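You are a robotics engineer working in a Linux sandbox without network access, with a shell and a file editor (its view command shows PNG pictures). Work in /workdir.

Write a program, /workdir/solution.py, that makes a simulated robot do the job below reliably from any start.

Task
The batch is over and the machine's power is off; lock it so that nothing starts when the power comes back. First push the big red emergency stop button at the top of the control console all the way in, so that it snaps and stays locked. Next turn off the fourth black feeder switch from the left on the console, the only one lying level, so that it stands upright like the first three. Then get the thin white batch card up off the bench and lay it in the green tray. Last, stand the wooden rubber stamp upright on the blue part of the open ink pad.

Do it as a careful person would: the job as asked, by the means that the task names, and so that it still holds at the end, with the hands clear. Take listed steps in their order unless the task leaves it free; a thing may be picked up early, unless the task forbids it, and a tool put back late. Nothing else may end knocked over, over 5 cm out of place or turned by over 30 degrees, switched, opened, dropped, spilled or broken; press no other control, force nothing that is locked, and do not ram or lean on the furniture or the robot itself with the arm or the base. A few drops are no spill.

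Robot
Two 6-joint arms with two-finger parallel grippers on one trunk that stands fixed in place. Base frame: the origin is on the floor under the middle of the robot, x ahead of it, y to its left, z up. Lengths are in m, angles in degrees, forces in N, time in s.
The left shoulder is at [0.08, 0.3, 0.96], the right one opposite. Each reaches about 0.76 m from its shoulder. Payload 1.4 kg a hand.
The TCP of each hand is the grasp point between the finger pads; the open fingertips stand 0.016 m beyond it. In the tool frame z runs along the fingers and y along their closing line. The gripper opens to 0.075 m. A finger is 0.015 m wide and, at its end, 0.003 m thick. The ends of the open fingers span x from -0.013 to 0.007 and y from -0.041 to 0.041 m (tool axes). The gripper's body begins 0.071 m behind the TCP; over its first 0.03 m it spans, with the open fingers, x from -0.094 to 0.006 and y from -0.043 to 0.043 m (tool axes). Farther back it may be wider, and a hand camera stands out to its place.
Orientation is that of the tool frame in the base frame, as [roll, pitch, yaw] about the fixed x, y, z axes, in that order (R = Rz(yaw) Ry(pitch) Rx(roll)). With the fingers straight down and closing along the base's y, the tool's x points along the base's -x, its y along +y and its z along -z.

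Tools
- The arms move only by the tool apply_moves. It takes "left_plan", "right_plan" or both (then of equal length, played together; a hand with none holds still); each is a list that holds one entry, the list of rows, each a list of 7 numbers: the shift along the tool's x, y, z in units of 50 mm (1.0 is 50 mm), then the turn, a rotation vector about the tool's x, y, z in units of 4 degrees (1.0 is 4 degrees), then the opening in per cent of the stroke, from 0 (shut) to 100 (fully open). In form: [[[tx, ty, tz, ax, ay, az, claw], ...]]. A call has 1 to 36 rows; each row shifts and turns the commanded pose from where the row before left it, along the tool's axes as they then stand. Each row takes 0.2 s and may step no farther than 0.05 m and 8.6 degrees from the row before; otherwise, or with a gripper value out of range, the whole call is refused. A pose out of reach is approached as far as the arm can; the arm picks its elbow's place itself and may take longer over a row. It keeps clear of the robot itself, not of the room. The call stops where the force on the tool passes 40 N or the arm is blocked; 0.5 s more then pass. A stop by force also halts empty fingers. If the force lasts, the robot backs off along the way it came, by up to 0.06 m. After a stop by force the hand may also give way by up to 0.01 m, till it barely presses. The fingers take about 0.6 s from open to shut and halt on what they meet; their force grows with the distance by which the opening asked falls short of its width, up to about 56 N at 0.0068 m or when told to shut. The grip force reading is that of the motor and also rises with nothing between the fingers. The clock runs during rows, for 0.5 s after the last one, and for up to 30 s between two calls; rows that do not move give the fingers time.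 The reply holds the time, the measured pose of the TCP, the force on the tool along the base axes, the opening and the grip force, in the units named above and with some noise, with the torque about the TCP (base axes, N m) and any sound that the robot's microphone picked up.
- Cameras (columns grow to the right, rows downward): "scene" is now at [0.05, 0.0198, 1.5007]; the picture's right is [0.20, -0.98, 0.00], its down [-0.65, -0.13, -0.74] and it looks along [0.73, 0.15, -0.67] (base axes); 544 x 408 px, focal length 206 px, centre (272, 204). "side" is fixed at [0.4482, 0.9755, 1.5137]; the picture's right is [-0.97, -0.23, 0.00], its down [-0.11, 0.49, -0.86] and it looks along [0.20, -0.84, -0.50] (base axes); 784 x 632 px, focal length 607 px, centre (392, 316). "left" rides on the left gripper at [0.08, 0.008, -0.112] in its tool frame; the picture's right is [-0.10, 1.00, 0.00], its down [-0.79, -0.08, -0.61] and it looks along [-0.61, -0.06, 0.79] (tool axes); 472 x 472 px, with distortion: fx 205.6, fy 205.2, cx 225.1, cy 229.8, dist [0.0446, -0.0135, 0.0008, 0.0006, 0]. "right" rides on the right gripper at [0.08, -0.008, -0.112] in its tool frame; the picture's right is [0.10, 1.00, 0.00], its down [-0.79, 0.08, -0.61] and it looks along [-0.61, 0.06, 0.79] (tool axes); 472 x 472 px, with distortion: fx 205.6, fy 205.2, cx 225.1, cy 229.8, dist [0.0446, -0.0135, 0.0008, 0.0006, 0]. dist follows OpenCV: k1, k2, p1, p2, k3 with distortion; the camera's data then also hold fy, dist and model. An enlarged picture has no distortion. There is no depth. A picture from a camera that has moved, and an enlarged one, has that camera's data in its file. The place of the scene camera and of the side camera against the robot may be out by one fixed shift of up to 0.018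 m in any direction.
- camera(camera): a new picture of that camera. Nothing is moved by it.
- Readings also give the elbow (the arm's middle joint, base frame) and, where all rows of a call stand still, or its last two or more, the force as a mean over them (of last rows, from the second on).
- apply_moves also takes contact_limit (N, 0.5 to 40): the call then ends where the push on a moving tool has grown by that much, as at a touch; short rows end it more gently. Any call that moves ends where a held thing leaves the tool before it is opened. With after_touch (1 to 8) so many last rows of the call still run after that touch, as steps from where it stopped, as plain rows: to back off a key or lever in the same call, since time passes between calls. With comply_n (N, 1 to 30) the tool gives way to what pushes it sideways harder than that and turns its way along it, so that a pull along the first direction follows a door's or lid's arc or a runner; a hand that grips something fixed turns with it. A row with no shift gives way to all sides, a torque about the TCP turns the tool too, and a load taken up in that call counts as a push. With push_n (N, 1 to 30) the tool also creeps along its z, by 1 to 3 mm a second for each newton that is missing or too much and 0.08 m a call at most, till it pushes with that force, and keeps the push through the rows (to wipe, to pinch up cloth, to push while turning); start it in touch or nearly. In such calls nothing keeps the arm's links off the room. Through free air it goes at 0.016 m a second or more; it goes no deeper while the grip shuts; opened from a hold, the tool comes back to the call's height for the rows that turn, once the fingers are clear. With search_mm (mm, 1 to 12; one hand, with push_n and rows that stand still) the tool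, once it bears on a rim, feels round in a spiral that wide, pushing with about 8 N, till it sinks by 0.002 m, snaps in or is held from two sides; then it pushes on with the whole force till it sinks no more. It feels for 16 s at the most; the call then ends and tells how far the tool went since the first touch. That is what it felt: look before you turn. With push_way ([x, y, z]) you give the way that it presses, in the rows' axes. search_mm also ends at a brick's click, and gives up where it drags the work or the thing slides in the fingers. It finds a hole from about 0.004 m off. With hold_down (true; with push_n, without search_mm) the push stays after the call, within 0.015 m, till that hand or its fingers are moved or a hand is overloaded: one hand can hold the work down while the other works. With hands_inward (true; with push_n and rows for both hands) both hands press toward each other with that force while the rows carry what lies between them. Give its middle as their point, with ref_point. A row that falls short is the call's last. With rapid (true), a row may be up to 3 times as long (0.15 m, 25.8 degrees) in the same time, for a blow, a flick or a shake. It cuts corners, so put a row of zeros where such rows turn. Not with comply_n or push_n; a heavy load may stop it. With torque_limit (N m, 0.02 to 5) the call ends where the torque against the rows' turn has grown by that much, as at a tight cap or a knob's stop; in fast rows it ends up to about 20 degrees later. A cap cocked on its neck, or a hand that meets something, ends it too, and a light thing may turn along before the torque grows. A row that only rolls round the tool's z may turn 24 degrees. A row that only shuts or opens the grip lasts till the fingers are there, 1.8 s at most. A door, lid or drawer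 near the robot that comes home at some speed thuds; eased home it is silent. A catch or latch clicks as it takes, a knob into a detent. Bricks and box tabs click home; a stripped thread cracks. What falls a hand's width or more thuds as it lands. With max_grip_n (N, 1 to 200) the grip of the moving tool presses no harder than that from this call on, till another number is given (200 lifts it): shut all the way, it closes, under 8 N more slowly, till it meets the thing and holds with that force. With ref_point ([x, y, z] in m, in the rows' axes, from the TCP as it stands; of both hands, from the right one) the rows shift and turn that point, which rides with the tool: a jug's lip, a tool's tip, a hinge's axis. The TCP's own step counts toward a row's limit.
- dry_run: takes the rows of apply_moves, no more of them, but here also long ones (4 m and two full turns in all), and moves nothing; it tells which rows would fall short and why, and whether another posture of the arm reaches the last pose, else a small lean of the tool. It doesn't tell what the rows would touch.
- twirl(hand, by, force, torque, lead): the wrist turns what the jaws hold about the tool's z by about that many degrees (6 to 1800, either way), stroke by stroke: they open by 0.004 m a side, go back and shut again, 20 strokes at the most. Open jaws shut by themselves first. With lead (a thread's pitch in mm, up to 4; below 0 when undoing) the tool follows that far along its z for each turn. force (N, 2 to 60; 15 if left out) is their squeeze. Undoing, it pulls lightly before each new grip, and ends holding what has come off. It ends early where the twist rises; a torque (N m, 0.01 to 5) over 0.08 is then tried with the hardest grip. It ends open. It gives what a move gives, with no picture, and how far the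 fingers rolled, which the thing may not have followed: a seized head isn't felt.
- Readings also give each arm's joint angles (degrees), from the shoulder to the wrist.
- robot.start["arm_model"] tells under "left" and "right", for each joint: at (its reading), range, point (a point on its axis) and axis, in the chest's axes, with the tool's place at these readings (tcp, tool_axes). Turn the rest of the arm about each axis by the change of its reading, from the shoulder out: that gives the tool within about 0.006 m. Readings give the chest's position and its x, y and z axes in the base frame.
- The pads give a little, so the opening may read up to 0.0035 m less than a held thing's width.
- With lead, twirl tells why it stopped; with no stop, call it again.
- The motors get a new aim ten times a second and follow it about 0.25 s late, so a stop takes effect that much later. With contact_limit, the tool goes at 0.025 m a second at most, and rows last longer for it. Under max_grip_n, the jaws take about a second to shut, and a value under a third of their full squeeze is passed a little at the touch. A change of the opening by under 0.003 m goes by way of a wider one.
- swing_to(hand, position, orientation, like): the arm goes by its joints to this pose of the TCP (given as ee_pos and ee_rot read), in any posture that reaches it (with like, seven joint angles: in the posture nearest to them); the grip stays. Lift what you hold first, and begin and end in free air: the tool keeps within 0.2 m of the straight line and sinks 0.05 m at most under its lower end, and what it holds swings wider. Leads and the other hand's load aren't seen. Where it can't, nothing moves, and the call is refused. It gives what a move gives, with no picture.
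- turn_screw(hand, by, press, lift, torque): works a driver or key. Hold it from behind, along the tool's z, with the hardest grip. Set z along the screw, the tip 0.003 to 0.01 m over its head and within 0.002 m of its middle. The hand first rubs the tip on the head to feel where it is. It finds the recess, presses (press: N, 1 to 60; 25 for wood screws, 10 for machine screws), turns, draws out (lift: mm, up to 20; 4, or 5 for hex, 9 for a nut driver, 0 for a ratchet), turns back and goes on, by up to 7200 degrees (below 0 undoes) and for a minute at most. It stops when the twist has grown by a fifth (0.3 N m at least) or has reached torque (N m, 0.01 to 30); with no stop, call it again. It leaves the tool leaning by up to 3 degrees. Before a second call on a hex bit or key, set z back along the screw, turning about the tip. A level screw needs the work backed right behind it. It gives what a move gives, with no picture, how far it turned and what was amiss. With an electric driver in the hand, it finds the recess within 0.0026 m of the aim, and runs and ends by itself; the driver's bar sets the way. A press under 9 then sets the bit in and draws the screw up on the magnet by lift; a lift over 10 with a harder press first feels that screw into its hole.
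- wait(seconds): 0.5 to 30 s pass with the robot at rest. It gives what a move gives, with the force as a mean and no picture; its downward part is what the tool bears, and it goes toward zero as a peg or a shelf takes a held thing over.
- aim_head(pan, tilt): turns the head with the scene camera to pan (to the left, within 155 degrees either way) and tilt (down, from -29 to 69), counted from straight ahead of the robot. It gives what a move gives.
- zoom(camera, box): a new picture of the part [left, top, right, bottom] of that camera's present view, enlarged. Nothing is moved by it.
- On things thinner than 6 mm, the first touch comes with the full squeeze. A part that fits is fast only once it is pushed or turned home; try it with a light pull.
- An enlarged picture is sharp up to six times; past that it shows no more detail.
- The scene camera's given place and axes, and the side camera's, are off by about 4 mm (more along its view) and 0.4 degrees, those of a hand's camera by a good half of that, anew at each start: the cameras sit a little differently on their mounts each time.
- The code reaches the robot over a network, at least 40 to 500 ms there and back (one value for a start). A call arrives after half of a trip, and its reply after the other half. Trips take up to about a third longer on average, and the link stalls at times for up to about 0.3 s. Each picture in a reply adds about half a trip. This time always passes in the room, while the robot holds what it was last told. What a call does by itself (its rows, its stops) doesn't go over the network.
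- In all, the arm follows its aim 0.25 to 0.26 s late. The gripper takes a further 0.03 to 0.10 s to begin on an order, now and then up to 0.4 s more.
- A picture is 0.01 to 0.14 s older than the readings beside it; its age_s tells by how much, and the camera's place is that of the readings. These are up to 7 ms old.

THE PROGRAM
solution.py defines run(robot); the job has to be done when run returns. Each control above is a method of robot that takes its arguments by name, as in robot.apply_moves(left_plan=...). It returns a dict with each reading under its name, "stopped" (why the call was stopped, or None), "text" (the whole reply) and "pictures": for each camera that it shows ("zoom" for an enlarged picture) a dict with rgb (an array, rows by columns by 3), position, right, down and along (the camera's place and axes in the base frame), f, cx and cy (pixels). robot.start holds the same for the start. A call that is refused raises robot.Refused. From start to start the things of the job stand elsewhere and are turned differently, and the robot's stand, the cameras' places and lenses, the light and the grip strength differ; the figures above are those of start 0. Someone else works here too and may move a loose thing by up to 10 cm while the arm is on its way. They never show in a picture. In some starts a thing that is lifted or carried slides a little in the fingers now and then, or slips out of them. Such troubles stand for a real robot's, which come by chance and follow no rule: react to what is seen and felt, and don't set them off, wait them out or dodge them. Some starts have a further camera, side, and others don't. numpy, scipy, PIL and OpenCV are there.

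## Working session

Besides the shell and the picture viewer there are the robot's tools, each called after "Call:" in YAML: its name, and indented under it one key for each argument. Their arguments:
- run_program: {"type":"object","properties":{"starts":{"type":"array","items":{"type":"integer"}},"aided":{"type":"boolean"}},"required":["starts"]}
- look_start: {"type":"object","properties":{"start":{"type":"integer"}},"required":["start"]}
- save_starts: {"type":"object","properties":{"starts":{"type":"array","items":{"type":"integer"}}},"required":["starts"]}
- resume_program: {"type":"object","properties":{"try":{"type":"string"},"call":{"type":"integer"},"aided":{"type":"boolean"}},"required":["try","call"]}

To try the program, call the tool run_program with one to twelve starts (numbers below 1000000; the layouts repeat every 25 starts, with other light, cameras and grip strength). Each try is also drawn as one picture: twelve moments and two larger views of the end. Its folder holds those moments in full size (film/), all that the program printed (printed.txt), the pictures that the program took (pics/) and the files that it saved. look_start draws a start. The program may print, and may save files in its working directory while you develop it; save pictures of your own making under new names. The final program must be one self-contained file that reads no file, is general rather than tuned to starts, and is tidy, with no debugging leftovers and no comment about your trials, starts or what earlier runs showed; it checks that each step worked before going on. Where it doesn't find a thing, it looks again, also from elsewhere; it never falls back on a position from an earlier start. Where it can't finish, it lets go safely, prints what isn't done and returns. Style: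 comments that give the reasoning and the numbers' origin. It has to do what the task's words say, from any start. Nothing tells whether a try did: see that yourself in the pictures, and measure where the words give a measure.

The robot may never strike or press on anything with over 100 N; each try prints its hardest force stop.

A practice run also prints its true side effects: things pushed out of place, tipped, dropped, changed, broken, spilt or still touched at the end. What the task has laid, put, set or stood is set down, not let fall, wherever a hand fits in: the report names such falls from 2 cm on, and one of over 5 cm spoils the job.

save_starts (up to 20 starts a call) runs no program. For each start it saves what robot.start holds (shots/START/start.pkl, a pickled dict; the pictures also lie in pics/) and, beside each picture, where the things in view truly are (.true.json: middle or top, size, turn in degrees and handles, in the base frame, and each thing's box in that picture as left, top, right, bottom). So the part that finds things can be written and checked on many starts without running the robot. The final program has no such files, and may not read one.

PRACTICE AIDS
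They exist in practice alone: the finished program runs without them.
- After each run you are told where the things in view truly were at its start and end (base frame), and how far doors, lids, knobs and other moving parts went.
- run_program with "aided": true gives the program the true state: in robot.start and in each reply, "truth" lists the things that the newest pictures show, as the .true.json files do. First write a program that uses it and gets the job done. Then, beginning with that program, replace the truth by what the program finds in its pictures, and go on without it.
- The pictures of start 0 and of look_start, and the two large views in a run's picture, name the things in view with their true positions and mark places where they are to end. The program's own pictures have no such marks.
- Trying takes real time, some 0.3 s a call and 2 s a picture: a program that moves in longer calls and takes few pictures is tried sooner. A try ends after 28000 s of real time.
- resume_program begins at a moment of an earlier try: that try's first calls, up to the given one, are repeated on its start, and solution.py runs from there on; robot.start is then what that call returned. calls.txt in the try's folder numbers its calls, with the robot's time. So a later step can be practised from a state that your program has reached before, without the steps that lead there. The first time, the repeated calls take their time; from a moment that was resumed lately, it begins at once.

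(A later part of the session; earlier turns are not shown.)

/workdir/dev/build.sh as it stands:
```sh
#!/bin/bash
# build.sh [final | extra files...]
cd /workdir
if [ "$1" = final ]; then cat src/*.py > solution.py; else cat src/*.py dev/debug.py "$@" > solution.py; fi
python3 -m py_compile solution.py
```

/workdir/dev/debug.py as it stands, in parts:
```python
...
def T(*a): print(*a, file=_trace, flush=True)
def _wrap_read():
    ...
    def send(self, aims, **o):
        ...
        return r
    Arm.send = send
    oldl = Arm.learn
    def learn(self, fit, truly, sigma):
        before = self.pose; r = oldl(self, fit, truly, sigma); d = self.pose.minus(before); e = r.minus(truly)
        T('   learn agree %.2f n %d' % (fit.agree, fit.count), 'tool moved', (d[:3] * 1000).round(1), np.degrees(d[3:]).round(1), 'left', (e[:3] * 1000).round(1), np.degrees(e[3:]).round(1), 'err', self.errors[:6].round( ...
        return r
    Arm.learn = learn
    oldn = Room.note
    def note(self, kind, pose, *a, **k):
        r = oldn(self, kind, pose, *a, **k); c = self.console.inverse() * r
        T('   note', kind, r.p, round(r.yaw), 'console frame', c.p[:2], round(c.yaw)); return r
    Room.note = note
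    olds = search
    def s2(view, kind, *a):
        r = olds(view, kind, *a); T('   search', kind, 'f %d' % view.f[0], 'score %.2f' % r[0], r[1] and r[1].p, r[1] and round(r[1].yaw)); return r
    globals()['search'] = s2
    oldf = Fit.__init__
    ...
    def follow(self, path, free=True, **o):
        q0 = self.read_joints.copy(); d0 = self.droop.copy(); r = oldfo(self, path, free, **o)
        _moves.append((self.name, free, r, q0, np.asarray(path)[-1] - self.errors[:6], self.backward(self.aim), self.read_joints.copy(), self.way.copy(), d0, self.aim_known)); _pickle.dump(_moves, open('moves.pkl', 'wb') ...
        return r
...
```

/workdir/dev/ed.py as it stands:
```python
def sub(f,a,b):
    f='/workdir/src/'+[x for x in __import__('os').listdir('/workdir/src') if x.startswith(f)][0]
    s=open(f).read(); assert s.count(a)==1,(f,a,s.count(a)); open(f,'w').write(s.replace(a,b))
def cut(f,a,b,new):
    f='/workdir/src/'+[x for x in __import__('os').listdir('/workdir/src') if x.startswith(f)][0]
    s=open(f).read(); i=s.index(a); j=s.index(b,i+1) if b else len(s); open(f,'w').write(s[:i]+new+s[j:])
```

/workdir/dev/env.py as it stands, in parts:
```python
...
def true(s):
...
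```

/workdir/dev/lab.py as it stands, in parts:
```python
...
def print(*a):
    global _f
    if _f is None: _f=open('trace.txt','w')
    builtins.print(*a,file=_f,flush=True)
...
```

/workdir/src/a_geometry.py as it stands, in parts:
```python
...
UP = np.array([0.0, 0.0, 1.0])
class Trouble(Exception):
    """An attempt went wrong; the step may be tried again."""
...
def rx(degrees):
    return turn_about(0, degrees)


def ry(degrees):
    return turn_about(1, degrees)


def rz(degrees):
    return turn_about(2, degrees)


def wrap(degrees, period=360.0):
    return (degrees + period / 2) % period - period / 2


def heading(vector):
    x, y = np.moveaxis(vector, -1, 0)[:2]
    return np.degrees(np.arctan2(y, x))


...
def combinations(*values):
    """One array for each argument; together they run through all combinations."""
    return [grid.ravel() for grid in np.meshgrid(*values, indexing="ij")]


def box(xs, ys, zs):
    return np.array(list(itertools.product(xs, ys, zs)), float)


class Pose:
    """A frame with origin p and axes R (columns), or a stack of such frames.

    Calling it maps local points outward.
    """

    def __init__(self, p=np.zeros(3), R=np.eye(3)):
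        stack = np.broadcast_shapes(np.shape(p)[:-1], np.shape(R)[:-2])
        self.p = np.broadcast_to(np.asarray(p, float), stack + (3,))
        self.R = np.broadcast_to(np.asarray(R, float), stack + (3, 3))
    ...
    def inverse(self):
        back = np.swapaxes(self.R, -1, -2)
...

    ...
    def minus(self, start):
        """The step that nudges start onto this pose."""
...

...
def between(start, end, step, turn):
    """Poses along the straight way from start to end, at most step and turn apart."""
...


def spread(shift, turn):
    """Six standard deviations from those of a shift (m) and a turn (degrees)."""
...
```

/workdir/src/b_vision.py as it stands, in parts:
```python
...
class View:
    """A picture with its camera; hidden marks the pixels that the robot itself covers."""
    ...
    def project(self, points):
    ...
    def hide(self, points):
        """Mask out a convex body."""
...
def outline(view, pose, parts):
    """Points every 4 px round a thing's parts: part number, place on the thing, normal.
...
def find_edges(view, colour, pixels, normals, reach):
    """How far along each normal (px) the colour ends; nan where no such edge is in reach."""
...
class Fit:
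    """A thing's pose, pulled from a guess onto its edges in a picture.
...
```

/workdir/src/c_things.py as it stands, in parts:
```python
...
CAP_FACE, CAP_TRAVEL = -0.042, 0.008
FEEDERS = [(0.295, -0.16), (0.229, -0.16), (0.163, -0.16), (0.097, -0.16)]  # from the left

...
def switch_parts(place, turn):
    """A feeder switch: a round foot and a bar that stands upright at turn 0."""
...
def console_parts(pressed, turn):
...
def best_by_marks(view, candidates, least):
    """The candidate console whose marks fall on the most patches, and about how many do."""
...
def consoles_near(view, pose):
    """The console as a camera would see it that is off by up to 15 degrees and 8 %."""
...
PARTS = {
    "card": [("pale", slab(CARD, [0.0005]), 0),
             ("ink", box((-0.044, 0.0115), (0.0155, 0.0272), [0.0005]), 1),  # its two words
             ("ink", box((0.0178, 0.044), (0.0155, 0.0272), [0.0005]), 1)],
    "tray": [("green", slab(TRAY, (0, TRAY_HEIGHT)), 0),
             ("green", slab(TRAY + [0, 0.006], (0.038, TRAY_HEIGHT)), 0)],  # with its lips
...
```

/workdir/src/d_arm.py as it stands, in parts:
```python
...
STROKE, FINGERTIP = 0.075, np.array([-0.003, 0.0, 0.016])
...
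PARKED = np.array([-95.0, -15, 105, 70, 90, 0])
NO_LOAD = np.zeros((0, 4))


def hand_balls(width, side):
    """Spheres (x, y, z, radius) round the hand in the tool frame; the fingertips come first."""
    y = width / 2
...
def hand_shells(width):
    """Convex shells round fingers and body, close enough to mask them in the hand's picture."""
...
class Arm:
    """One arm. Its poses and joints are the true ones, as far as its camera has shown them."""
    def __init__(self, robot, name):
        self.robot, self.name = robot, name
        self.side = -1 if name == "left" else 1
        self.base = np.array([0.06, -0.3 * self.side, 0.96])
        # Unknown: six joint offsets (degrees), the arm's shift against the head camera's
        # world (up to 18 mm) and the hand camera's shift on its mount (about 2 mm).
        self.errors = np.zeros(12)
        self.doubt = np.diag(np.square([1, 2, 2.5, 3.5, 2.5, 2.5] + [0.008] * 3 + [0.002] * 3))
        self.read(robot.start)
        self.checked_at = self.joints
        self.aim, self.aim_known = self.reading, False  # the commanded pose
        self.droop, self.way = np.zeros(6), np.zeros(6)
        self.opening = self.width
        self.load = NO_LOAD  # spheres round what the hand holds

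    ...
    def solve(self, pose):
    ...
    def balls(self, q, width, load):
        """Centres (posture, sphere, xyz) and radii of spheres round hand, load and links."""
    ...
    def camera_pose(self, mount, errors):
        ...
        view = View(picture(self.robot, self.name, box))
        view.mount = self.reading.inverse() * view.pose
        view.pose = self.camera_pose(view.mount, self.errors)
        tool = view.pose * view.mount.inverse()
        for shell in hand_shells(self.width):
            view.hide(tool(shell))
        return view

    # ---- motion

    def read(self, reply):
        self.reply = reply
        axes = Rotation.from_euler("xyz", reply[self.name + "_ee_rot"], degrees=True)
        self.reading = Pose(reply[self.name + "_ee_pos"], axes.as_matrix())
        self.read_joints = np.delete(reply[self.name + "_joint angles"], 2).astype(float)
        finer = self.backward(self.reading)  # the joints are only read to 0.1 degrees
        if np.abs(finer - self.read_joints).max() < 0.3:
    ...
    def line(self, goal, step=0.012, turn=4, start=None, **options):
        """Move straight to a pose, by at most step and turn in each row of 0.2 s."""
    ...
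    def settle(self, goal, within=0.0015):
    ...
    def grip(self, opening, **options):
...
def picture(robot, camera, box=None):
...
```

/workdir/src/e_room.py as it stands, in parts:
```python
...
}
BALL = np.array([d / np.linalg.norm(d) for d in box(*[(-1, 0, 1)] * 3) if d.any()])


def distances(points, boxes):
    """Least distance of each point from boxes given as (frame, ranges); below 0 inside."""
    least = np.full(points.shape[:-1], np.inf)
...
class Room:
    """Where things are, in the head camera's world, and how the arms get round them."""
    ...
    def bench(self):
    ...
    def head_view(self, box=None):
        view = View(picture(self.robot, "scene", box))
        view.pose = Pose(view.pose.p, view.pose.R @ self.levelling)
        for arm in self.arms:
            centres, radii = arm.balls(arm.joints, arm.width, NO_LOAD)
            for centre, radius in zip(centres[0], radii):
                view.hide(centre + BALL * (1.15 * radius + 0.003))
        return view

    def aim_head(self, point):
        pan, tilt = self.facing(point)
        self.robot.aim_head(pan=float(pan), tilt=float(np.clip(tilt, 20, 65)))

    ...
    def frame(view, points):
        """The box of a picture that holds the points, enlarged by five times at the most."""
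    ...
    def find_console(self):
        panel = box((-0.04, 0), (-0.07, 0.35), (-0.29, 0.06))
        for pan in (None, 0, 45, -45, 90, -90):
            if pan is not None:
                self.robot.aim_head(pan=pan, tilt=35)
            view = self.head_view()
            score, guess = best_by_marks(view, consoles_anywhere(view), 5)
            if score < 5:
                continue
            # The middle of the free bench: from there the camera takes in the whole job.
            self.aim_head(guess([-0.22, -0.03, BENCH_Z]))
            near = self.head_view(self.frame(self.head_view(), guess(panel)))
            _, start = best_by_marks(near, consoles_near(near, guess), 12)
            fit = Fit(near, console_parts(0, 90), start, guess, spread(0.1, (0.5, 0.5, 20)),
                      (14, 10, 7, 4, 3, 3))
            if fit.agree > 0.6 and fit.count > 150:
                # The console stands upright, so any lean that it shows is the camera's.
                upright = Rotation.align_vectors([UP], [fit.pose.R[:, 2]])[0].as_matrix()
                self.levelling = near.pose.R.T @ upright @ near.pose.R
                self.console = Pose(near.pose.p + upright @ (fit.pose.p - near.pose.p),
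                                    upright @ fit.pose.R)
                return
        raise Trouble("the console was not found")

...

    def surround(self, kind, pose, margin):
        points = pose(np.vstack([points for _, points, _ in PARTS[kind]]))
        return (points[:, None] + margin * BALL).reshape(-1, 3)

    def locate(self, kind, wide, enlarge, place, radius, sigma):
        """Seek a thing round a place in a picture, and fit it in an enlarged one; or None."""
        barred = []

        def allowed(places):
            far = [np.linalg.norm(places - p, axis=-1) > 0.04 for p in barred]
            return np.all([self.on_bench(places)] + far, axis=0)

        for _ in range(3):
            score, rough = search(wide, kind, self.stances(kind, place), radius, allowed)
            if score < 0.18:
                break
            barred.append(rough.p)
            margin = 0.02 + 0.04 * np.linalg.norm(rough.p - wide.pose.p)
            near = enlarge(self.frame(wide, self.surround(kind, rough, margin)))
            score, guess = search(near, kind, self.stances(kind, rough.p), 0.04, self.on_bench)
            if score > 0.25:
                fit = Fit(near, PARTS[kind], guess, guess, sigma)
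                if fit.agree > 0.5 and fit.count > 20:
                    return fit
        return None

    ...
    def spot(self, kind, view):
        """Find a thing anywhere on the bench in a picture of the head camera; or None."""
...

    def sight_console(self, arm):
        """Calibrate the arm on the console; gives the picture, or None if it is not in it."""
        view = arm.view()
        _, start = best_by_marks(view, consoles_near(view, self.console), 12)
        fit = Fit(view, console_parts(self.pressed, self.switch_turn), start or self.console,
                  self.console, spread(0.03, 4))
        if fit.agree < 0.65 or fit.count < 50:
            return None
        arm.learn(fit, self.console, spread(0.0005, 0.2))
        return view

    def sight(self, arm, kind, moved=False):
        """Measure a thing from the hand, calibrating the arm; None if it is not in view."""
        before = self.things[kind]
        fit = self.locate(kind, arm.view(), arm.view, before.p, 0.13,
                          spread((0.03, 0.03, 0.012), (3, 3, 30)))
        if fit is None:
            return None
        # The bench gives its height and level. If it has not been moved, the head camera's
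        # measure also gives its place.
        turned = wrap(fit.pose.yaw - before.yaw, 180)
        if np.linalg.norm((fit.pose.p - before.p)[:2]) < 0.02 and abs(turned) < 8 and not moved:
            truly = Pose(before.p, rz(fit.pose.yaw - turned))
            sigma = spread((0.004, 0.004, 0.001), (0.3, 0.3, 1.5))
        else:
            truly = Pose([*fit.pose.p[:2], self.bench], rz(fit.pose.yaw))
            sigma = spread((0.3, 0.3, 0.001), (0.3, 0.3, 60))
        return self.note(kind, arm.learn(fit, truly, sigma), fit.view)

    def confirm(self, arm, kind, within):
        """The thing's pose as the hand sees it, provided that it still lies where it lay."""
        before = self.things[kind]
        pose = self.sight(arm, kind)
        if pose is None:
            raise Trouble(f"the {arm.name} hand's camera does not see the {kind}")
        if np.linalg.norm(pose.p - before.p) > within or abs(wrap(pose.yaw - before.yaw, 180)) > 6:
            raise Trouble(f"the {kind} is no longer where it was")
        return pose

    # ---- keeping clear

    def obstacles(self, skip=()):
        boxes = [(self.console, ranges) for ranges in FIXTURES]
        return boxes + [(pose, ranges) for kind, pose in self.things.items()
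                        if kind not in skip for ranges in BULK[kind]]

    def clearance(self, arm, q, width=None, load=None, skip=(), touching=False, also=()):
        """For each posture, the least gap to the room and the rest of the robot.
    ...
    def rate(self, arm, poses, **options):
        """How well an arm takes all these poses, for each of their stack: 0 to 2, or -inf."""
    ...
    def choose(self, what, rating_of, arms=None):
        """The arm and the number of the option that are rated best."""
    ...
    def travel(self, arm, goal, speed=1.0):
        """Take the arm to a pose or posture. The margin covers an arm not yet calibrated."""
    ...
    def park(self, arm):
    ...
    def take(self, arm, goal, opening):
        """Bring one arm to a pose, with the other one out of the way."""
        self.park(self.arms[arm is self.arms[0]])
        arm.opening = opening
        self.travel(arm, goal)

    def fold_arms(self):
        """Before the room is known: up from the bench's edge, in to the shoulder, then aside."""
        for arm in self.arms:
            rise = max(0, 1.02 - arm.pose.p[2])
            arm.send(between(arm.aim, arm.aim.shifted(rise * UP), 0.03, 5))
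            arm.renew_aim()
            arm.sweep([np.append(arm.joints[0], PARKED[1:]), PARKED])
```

```bash
cd /workdir; cat > /tmp/e1.py <<'EOF'
exec(open('dev/ed.py').read())
cut('d_', '    def learn(self, fit', '    # ---- motion', '''    def linearise(self, fit, sigma, change=0):
        """Where a fit lies with changed errors, its slope by them, and its covariance."""
        seen, errors = fit.view.pose.inverse() * fit.pose, self.errors + change
        here = self.camera_pose(fit.view.mount, errors) * seen
        slope = np.array([(self.camera_pose(fit.view.mount, errors + step) * seen).minus(here)
                          for step in 1e-5 * np.eye(12)]).T / 1e-5
        noise = np.linalg.inv(fit.information + np.diag(spread(1.0, 60) ** -2.0))
        return here, slope, slope @ self.doubt @ slope.T + noise + np.diag(sigma ** 2)

    def surprise(self, fit, truly, sigma):
        """By how many standard deviations a thing is seen off its place and turn on the bench."""
        flat = [0, 1, 5]
        miss = truly.minus(fit.pose)[flat]
        covariance = self.linearise(fit, sigma)[2][np.ix_(flat, flat)]
        return np.sqrt(miss @ np.linalg.solve(covariance, miss))

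    def learn(self, fit, truly, sigma):
        """Kalman update of the errors from a thing seen at fit.pose that is truly elsewhere."""
        change = np.zeros(12)
        for _ in range(3):
            here, slope, covariance = self.linearise(fit, sigma, change)
            gain = self.doubt @ slope.T @ np.linalg.inv(covariance)
            change = gain @ (truly.minus(here) + slope @ change)
        self.errors = self.errors + change
        self.doubt -= gain @ slope @ self.doubt
        seen = fit.view.pose.inverse() * fit.pose
        fit.view.pose = self.camera_pose(fit.view.mount, self.errors)
        return fit.view.pose * seen

    def view(self, box=None, hide_load=True):
        """A picture of the hand camera, or of a part of it enlarged."""
        # Sag and play change with the posture: by about a degree a joint over a wide move.
        moved = min(np.abs(self.joints - self.checked_at).sum(), 300)
        self.doubt[:6, :6] += np.eye(6) * (0.01 + 0.004 * moved)
        self.checked_at = self.joints
        view = View(picture(self.robot, self.name, box))
        view.mount = self.reading.inverse() * view.pose
        view.pose = self.camera_pose(view.mount, self.errors)
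        tool = view.pose * view.mount.inverse()
        for shell in hand_shells(self.width):
            view.hide(tool(shell))
        for ball in self.load if hide_load else ():
            view.hide(tool(ball[:3] + 1.4 * ball[3] * BALL))
        return view

''')
sub('d_', '''        self.errors = np.zeros(12)
        self.doubt = np.diag(np.square([1, 2, 2.5, 3.5, 2.5, 2.5] + [0.008] * 3 + [0.002] * 3))
''','''        self.errors, self.doubt = np.zeros(12), FIRST_DOUBT.copy()
        self.calibrated = False
''')
sub('d_', '''        # Unknown: six joint offsets (degrees), the arm's shift against the head camera's
        # world (up to 18 mm) and the hand camera's shift on its mount (about 2 mm).
''','')
sub('d_', '''NO_LOAD = np.zeros((0, 4))
''','''NO_LOAD = np.zeros((0, 4))
# Unknown at first: six joint offsets (degrees), the arm's shift against the head camera's
# world (up to 18 mm) and the hand camera's shift on its mount (about 2 mm).
FIRST_DOUBT = np.diag(np.square([1, 2, 2.5, 3.5, 2.5, 2.5] + [0.008] * 3 + [0.002] * 3))
''')
sub('e_', '''BALL = np.array([d / np.linalg.norm(d) for d in box(*[(-1, 0, 1)] * 3) if d.any()])
''','')
sub('a_', '''class Pose:
''','''BALL = np.array([d / np.linalg.norm(d) for d in box(*[(-1, 0, 1)] * 3) if d.any()])


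class Pose:
''')
sub('c_', '''FEEDERS = [''','''PANEL = box((-0.04, 0), (-0.07, 0.35), (-0.29, 0.06))
FEEDERS = [''')
sub('e_', '''        panel = box((-0.04, 0), (-0.07, 0.35), (-0.29, 0.06))
''','')
sub('e_', 'guess(panel)', 'guess(PANEL)')
sub('e_', 'centres, radii = arm.balls(arm.joints, arm.width, NO_LOAD)','centres, radii = arm.balls(arm.joints, arm.width, arm.load)')
cut('e_', '    def sight_console(self, arm)', '    # ---- keeping clear', '''    def sight_console(self, arm):
        """Calibrate the arm on the console; says whether its camera made that out."""
        view = arm.view()
        distance = np.linalg.norm(self.console(PANEL.mean(0)) - view.pose.p)
        if distance > 0.33:  # from there on the panel fills less than half of the picture
            view = arm.view(self.frame(view, padded(self.console(PANEL), 0.1 * distance)))
        _, start = best_by_marks(view, consoles_near(view, self.console), 12)
        fit = Fit(view, console_parts(self.pressed, self.switch_turn), start or self.console,
                  self.console, spread(0.03, 4))
        if fit.agree < 0.65 or fit.count < 50:
            return False
        arm.learn(fit, self.console, spread(0.0005, 0.2))
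        arm.calibrated = True
        return True

    def calibrate(self, arm):
        """Show the console to a hand from well above the bench."""
        to_panel = self.console(PANEL.mean(0)) - arm.base
        reach, height, pitch = combinations((0.4, 0.35, 0.3), (0.2, 0.26), (95, 105))
        places = arm.base + reach[:, None] * rz(heading(to_panel))[:, 0]
        places[:, 2] = self.bench + height
        poses = Pose(places, rz(heading(to_panel)) @ ry(pitch))
        for i in np.argsort(-self.rate(arm, [poses]), kind="stable")[:3]:
            self.travel(arm, poses[i])
            if self.sight_console(arm):
                return

    def sight(self, arm, kind, shifted=False):
        """Measure a thing from the hand, calibrating the arm; None if it is not in view.

        Gives its pose, and whether it has left the place where it was last seen.
        """
        before = self.things[kind]
        fit = self.locate(kind, arm.view(), arm.view, before.p, 0.13,
                          spread((0.03, 0.03, 0.012), (3, 3, 30)))
        if fit is None:
            return None, True
        # The bench gives its height and level. If it has not been moved, the head camera's
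        # measure also gives its place.
        truly = Pose(before.p, rz(fit.pose.yaw - wrap(fit.pose.yaw - before.yaw, 180)))
        sigma = spread((0.003, 0.003, 0.001), (0.3, 0.3, 2))
        shifted = shifted or arm.surprise(fit, truly, sigma) > 3.5
        if shifted:
            truly = Pose([*fit.pose.p[:2], self.bench], rz(fit.pose.yaw))
            sigma = spread((0.3, 0.3, 0.001), (0.3, 0.3, 60))
        return self.note(kind, arm.learn(fit, truly, sigma), fit.view), shifted

    def confirm(self, arm, kind):
        """The thing's pose as the hand sees it, provided that it still lies where it lay."""
        pose, shifted = self.sight(arm, kind)
        if shifted:
            arm.doubt += 0.3 * FIRST_DOUBT  # it may just as well be the arm that is off
            raise Trouble(f"the {arm.name} hand does not find the {kind} where it was")
        return pose

''')
cut('e_', '    def surround(self', '    def locate(', '')
sub('e_', '''self.surround(kind, rough, margin)''', '''padded(rough(body), margin)''')
sub('e_', '''        barred = []

''', '''        barred, body = [], np.vstack([points for _, points, _ in PARTS[kind]])

''')
sub('a_', '''class Pose:
''','''def padded(points, margin):
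    return (points[:, None] + margin * BALL).reshape(-1, 3)


class Pose:
''')
sub('e_', '''        arm.opening = opening
        self.travel(arm, goal)
''','''        arm.opening = opening
        if not arm.calibrated:
            self.calibrate(arm)
        self.travel(arm, goal)
''')
sub('e_', '''            rise = max(0, 1.02 - arm.pose.p[2])
            arm.send(between(arm.aim, arm.aim.shifted(rise * UP), 0.03, 5))
''','''            rise = 1.02 - arm.pose.p[2]
            if rise > 0:
                arm.send(between(arm.aim, arm.aim.shifted(rise * UP), 0.03, 5))
''')
EOF
python3 /tmp/e1.py
cat > src/f_console.py <<'EOF'
# ---------------------------------------------------------------------------- the console's steps

def fingertips_at(point, axes):
    return Pose(point, axes) * Pose(-FINGERTIP)


def likeliest(view, pose, values, part_of):
    """The value for which a part's outline lies best on the edges in a picture."""
    scores = []
    for value in values:
        part = part_of(value)
        _, local, normals = outline(view, pose, [part])
        if len(local) < 8:
            raise Trouble("a control on the console is hidden")
        off = find_edges(view, part[0], view.project(pose(local)), normals, 8)
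        scores.append(np.nan_to_num(np.exp(-0.5 * (off / 1.5) ** 2)).mean())
    return values[np.argmax(scores)]


def read_console(room):
    """Measure the stop's travel and the switch's turn against the rest of the panel."""
    view = room.head_view(room.frame(room.clear_view(), room.console(PANEL)))
    fit = Fit(view, console_parts(room.pressed, room.switch_turn)[3:], room.console, room.console,
              spread(0.005, 0.5))
    room.pressed = likeliest(view, fit.pose, np.arange(-0.002, 0.0121, 0.0005), cap_part)
    room.switch_turn = likeliest(view, fit.pose, np.arange(-30, 121, 2),
                                 lambda turn: switch_parts(FEEDERS[3], turn)[1])


def stop_is_in(room):
    read_console(room)
    return room.pressed > 0.6 * CAP_TRAVEL


def switch_is_off(room):
    read_console(room)
    return abs(room.switch_turn) < 12


def face_console(room, arm, goal, gaps, opening):
    """Close in on a pose at the panel in stages, calibrating the arm at each."""
    inward = room.console.R[:, 0]
    room.take(arm, goal.shifted(-gaps[0] * inward), opening)
    for gap in gaps:
        arm.settle(goal.shifted(-gap * inward), 0.004)
        if not room.sight_console(arm):
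            raise Trouble(f"the {arm.name} hand's camera does not make out the console")
    arm.settle(goal.shifted(-gaps[-1] * inward), 0.002)


def push_stop(room):
    console = room.console
    inward = console.R[:, 0]
    yaw, pitch, roll = combinations((0, 12, -12, 24, -24), (0, 10, -10), (0, -45, -90))
    goals = fingertips_at(console([CAP_FACE, 0, 0]), console.R @ rz(yaw) @ ry(90 + pitch) @ rz(roll))
    stations = [goals.shifted(depth * inward) for depth in (-0.09, -0.025, 0.02)]
    # Rolled half way, the camera takes in the most of the panel.
    merit = -(np.abs(yaw) + np.abs(pitch)) / 40 - np.abs(roll + 45) / 300
    arm, i = room.choose("the emergency stop",
                         lambda arm: merit + room.rate(arm, stations, width=0, touching=True))
    face_console(room, arm, goals[i], (0.09, 0.025), 0.0)
    # The arm gives by about 1 mm a newton, so aim well beyond the stop's travel.
    arm.line(goals[i].shifted(0.035 * inward), step=0.003, free=False, contact_limit=30)
    arm.line(goals[i].shifted(-0.07 * inward))


def turn_switch(room):
    console, start = room.console, room.switch_turn
    inward = console.R[:, 0]

    def hold(turn, lean):
        """The fingers on both sides of the bar, 9 mm from the panel."""
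        return fingertips_at(console([-0.009, *FEEDERS[3]]), console.R @ rx(turn) @ ry(90 + lean))

    leans = np.array([0, 8, 16, 24, -8])
    stations = [hold(turn, leans) for turn in np.linspace(start, -3, 5)]
    stations += [stations[0].shifted(-0.07 * inward), stations[-1].shifted(-0.05 * inward)]
    arm, i = room.choose("the feeder switch", lambda arm: room.rate(
        arm, stations, width=0.032, touching=True) - np.abs(leans) / 40)
    face_console(room, arm, hold(start, leans[i]), (0.07, 0.035), 0.032)
    arm.line(hold(start, leans[i]), step=0.005)
    arm.settle(hold(start, leans[i]), 0.002)
    arm.grip(0, max_grip_n=30)
    # The hand trails by a few degrees, so this ends at the switch's stop without forcing it.
    arm.follow([arm.solve(hold(turn, leans[i])) for turn in np.linspace(start, -3, 27)[1:]],
               free=False)
    arm.grip(0.032)
    arm.line(arm.pose.shifted(-0.05 * inward))


EOF
python3 - <<'EOF'
exec(open('/workdir/dev/ed.py').read())
sub('e_', '''    def aim_head(self, point):''','''    def clear_view(self):
        for arm in self.arms:
            self.park(arm)
        return self.head_view()

    def aim_head(self, point):''')
EOF
cat > dev/x3.py <<'EOF'
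def run(robot):
    room=Room(robot);room.fold_arms();room.find_console();T(room.console.p,room.console.yaw)
    v=room.head_view()
    for k in PARTS: room.spot(k,v)
    stop_is_in(room);print('before',room.pressed,room.switch_turn)
    push_stop(room)
    stop_is_in(room);print('pushed',room.pressed,room.switch_turn)
    turn_switch(room)
    stop_is_in(room);print('turned',room.pressed,room.switch_turn)
    for a in room.arms:
        if not a.calibrated:
            room.calibrate(a);print(a.name,a.calibrated)
            for k in PARTS: print(k,room.sight(a,k)[1])
EOF
python3 - <<'EOF'
s=open('/workdir/dev/debug.py').read()
s=s.replace("    oldn = Room.note\n","""    oldsu = Arm.surprise
    def surprise(self, fit, truly, sigma):
        r = oldsu(self, fit, truly, sigma); d = fit.pose.minus(truly); T('   surprise %.1f' % r, (d[:3] * 1000).round(1), np.degrees(d[3:]).round(1)); return r
    Arm.surprise = surprise
    oldn = Room.note
""")
open('/workdir/dev/debug.py','w').write(s)
EOF
dev/build.sh dev/x3.py; python3 - <<'EOF'
exec(open('/workdir/dev/env.py').read())
for s in range(25):
    t=true(s); print(s,t['console'].p,round(t['console'].yaw), end=' | ')
EOF
```

```text
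0 [0.818 0.32  1.175] 0 | 1 [0.768 0.22  1.175] 0 | 2 [ 0.818 -0.23   1.175] 0 | 3 [0.8122 0.2742 1.175 ] 45 | 4 [0.768 0.32  1.175] 0 | 5 [ 0.818 -0.23   1.175] 0 | 6 [ 0.818 -0.23   1.175] 0 | 7 [0.818 0.27  1.175] 0 | 8 [ 0.818 -0.23   1.175] 0 | 9 [0.818 0.32  1.175] 0 | 10 [0.8122 0.2742 1.175 ] 45 | 11 [0.818 0.22  1.175] 0 | 12 [0.818 0.22  1.175] 0 | 13 [0.818 0.22  1.175] 0 | 14 [ 0.768 -0.08   1.175] 0 | 15 [0.8122 0.2742 1.175 ] 45 | 16 [0.8122 0.2742 1.175 ] 45 | 17 [ 0.818 -0.23   1.175] 0 | 18 [0.818 0.27  1.175] 0 | 19 [0.818 0.27  1.175] 0 | 20 [0.768 0.12  1.175] 0 | 21 [0.818 0.22  1.175] 0 | 22 [0.8122 0.2742 1.175 ] 45 | 23 [0.818 0.27  1.175] 0 | 24 [0.818 0.22  1.175] 0 | 
```

Call:
run_program:
  starts: [3,6,8]
  aided: true

```text
start 3: the program ran to its end; ended at 101 s after 61 calls; force stops 0; side effects: none; picture: runs/015_start3/film.png
truly, at the start (base frame, m): emergency stop middle [0.791, 0.253, 1.175], slid to 0.0 (shut 0.0, open 0.008); end cap feeder switch middle [0.736, 0.335, 1.015], turned to 90.0 degrees (shut 0.0, open 90.0); index card middle [0.51, 0.071, 0.88], turned 59.0 degrees; passed tray middle [0.691, -0.117, 0.9], turned 15.0 degrees; rubber stamp middle [0.64, 0.078, 0.919], turned 34.0 degrees; ink pad top [0.398, 0.226, 0.894], turned -149.0 degrees; ink pad middle [0.416, 0.195, 0.888], turned -149.0 degrees; main switch middle [0.606, 0.465, 0.932], turned to 0.0 degrees (shut 0.0, open 90.0); spare housing feeder switch middle [0.596, 0.475, 1.015], turned to 0.0 degrees (shut 0.0, open 90.0); main housing feeder switch middle [0.642, 0.429, 1.015], turned to 0.0 degrees (shut 0.0, open 90.0); reset button middle [0.599, 0.479, 1.085], slid to -0.0 (shut 0.0, open 0.004); air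 shut-off valve middle [0.692, 0.381, 0.932], turned to 90.0 degrees (shut 0.0, open 90.0); start button middle [0.646, 0.432, 1.085], slid to -0.0 (shut 0.0, open 0.004); valve body feeder switch middle [0.689, 0.382, 1.015], turned to 0.0 degrees (shut 0.0, open 90.0); stop button middle [0.692, 0.385, 1.085], slid to -0.0 (shut 0.0, open 0.004)
truly, at the end (base frame, m): emergency stop middle [0.791, 0.253, 1.175], slid to 0.0001 (shut 0.0, open 0.008); end cap feeder switch middle [0.736, 0.335, 1.015], turned to 0.0 degrees (shut 0.0, open 90.0); index card middle [0.51, 0.071, 0.88], turned 59.0 degrees; passed tray middle [0.691, -0.117, 0.9], turned 15.0 degrees; rubber stamp middle [0.64, 0.078, 0.919], turned 34.0 degrees; ink pad top [0.398, 0.226, 0.894], turned -149.0 degrees; ink pad middle [0.416, 0.195, 0.888], turned -149.0 degrees; tools drawer middle [0.644, 0.107, 0.766], slid to 0.0 (shut 0.0, open 0.4)
truly, parts that move: emergency stop slides from 0 (shut) to 8 (open) mm: 0 at the start, 0 to 0.1 on the way, 0.1 at the end; end cap feeder switch turns from 0 (shut) to 90 (open) degrees: 90 at the start, -0 to 90 on the way, 0 at the end; main switch turns from 0 (shut) to 90 (open) degrees: 0 at the start, 0 to 0 on the way, 0 at the end; spare housing feeder switch turns from 0 (shut) to 90 (open) degrees: 0 at the start, 0 to 0 on the way, 0 at the end; main housing feeder switch turns from 0 (shut) to 90 (open) degrees: 0 at the start, 0 to 0 on the way, 0 at the end; reset button slides from 0 (shut) to 4 (open) mm: -0 at the start, -0 to -0 on the way, -0 at the end; air shut-off valve turns from 0 (shut) to 90 (open) degrees: 90 at the start, 90 to 90 on the way, 90 at the end; start button slides from 0 (shut) to 4 (open) mm: -0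 at the start, -0 to -0 on the way, -0 at the end
before 0.001 84
pushed 0.001 84
turned 0.001 20
right True
card True
tray True
pad False
stamp False

start 6: the program ran to its end; ended at 111 s after 72 calls; force stops 0; side effects: none; picture: runs/015_start6/film.png
truly, at the start (base frame, m): emergency stop middle [0.788, -0.23, 1.175], slid to 0.0 (shut 0.0, open 0.008); end cap feeder switch middle [0.807, -0.133, 1.015], turned to 90.0 degrees (shut 0.0, open 90.0); index card middle [0.411, -0.223, 0.88], turned 89.0 degrees; passed tray middle [0.616, -0.445, 0.9], turned 24.0 degrees; rubber stamp middle [0.587, -0.271, 0.919], turned 179.0 degrees; ink pad top [0.571, -0.014, 0.894], turned -164.0 degrees; tools drawer middle [0.581, -0.23, 0.766], slid to 0.0 (shut 0.0, open 0.4); keys drawer middle [0.581, -0.23, 0.651], slid to 0.0 (shut 0.0, open 0.4); ink pad middle [0.581, -0.049, 0.888], turned -164.0 degrees
truly, at the end (base frame, m): emergency stop middle [0.788, -0.23, 1.175], slid to 0.0 (shut 0.0, open 0.008); end cap feeder switch middle [0.807, -0.133, 1.015], turned to -0.0 degrees (shut 0.0, open 90.0); index card middle [0.411, -0.223, 0.88], turned 89.0 degrees; passed tray middle [0.616, -0.445, 0.9], turned 24.0 degrees; rubber stamp middle [0.587, -0.271, 0.919], turned 179.0 degrees; ink pad top [0.571, -0.014, 0.894], turned -164.0 degrees; ink pad middle [0.581, -0.049, 0.888], turned -164.0 degrees; spare housing feeder switch middle [0.807, 0.065, 1.015], turned to 0.0 degrees (shut 0.0, open 90.0); reset button middle [0.812, 0.065, 1.085], slid to -0.0 (shut 0.0, open 0.004); main housing feeder switch middle [0.807, -0.001, 1.015], turned to 0.0 degrees (shut 0.0, open 90.0); start button middle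 [0.812, -0.001, 1.085], slid to -0.0 (shut 0.0, open 0.004); main switch middle [0.807, 0.05, 0.932], turned to 0.0 degrees (shut 0.0, open 90.0); valve body feeder switch middle [0.807, -0.067, 1.015], turned to 0.0 degrees (shut 0.0, open 90.0); stop button middle [0.812, -0.067, 1.085], slid to -0.0 (shut 0.0, open 0.004)
truly, parts that move: emergency stop slides from 0 (shut) to 8 (open) mm: 0 at the start, 0 to 0.2 on the way, 0 at the end; end cap feeder switch turns from 0 (shut) to 90 (open) degrees: 90 at the start, -0 to 90 on the way, -0 at the end; tools drawer slides from 0 (shut) to 400 (open) mm: 0 at the start, 0 to 0 on the way, 0 at the end; keys drawer slides from 0 (shut) to 400 (open) mm: 0 at the start, 0 to 0 on the way, 0 at the end; feed rate knob turns from -120 (shut) to 120 (open) degrees: 0 at the start, 0 to 0 on the way, 0 at the end; slides button slides from 0 (shut) to 4 (open) mm: -0 at the start, -0 to -0 on the way, -0 at the end; index button slides from 0 (shut) to 4 (open) mm: -0 at the start, -0 to -0 on the way, -0 at the end; clear button slides from 0 (shut) to 4 (open) mm: -0 at the start, -0 to -0 on the way, -0 at the end
before 0.0 86
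pushed 0.0 86
turned 0.0 42
left True
card True
tray True
pad True
stamp False

start 8: the program crashed; ended at 37 s after 27 calls; force stops 0; side effects: none; picture: runs/015_start8/film.png
truly, at the start (base frame, m): emergency stop middle [0.788, -0.23, 1.175], slid to 0.0 (shut 0.0, open 0.008); end cap feeder switch middle [0.807, -0.133, 1.015], turned to 90.0 degrees (shut 0.0, open 90.0); index card middle [0.476, -0.254, 0.88], turned -16.0 degrees; passed tray middle [0.455, -0.464, 0.9], turned -166.0 degrees; rubber stamp middle [0.682, -0.319, 0.919], turned -81.0 degrees; ink pad top [0.556, 0.026, 0.894], turned -168.0 degrees; tools drawer middle [0.581, -0.23, 0.766], slid to 0.0 (shut 0.0, open 0.4); ink pad middle [0.564, -0.009, 0.888], turned -168.0 degrees; keys drawer middle [0.581, -0.23, 0.651], slid to 0.0 (shut 0.0, open 0.4)
truly, at the end (base frame, m): emergency stop middle [0.788, -0.23, 1.175], slid to 0.0 (shut 0.0, open 0.008); end cap feeder switch middle [0.807, -0.133, 1.015], turned to 90.0 degrees (shut 0.0, open 90.0); index card middle [0.476, -0.254, 0.88], turned -16.0 degrees; passed tray middle [0.455, -0.464, 0.9], turned -166.0 degrees; rubber stamp middle [0.682, -0.319, 0.919], turned -81.0 degrees; ink pad top [0.556, 0.026, 0.894], turned -168.0 degrees; clear button middle [0.812, -0.265, 1.085], slid to -0.0 (shut 0.0, open 0.004); slides button middle [0.812, -0.199, 1.085], slid to -0.0 (shut 0.0, open 0.004); index button middle [0.812, -0.133, 1.085], slid to -0.0 (shut 0.0, open 0.004); feed rate knob middle [0.808, -0.23, 1.015], turned to 0.0 degrees (shut -120.0, open 120.0); stop button middle [0.812, -0.067, 1.085], slid to -0.0 (shut 0.0, open 0.004); valve body feeder switch middle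 [0.807, -0.067, 1.015], turned to 0.0 degrees (shut 0.0, open 90.0); pressure regulator middle [0.808, -0.19, 0.932], turned to 120.0 degrees (shut -120.0, open 120.0); start button middle [0.812, -0.001, 1.085], slid to -0.0 (shut 0.0, open 0.004); press ram middle [0.82, -0.45, 1.045], slid to -0.0 (shut 0.0, open 0.06); left press button middle [0.762, -0.384, 0.945], slid to -0.0 (shut 0.0, open 0.004)
truly, parts that move: emergency stop slides from 0 (shut) to 8 (open) mm: 0 at the start, 0 to 0 on the way, 0 at the end; end cap feeder switch turns from 0 (shut) to 90 (open) degrees: 90 at the start, 90 to 90 on the way, 90 at the end; tools drawer slides from 0 (shut) to 400 (open) mm: 0 at the start, 0 to 0 on the way, 0 at the end; keys drawer slides from 0 (shut) to 400 (open) mm: 0 at the start, 0 to 0 on the way, 0 at the end; slides button slides from 0 (shut) to 4 (open) mm: -0 at the start, -0 to -0 on the way, -0 at the end; index button slides from 0 (shut) to 4 (open) mm: -0 at the start, -0 to -0 on the way, -0 at the end; feed rate knob turns from -120 (shut) to 120 (open) degrees: 0 at the start, 0 to 0 on the way, 0 at the end; clear button slides from 0 (shut) to 4 (open) mm: -0 at the start, -0 to -0 on the way, -0 at the end
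before 0.0 96
Traceback (most recent call last):
  File "solution.py", line 1584, in run
    push_stop(room)
    ~~~~~~~~~^^^^^^
  File "solution.py", line 1231, in push_stop
    arm.line(goals[i].shifted(0.035 * inward), step=0.003, free=False, contact_limit=30)
    ~~~~~~~~^^^^^^^^^^^^^^^^^^^^^^^^^^^^^^^^^^^^^^^^^^^^^^^^^^^^^^^^^^^^^^^^^^^^^^^^^^^^
  File "solution.py", line 758, in line
    raise Trouble(f"the {self.name} arm cannot reach along that line")
<run_path>.Trouble: the right arm cannot reach along that line
```

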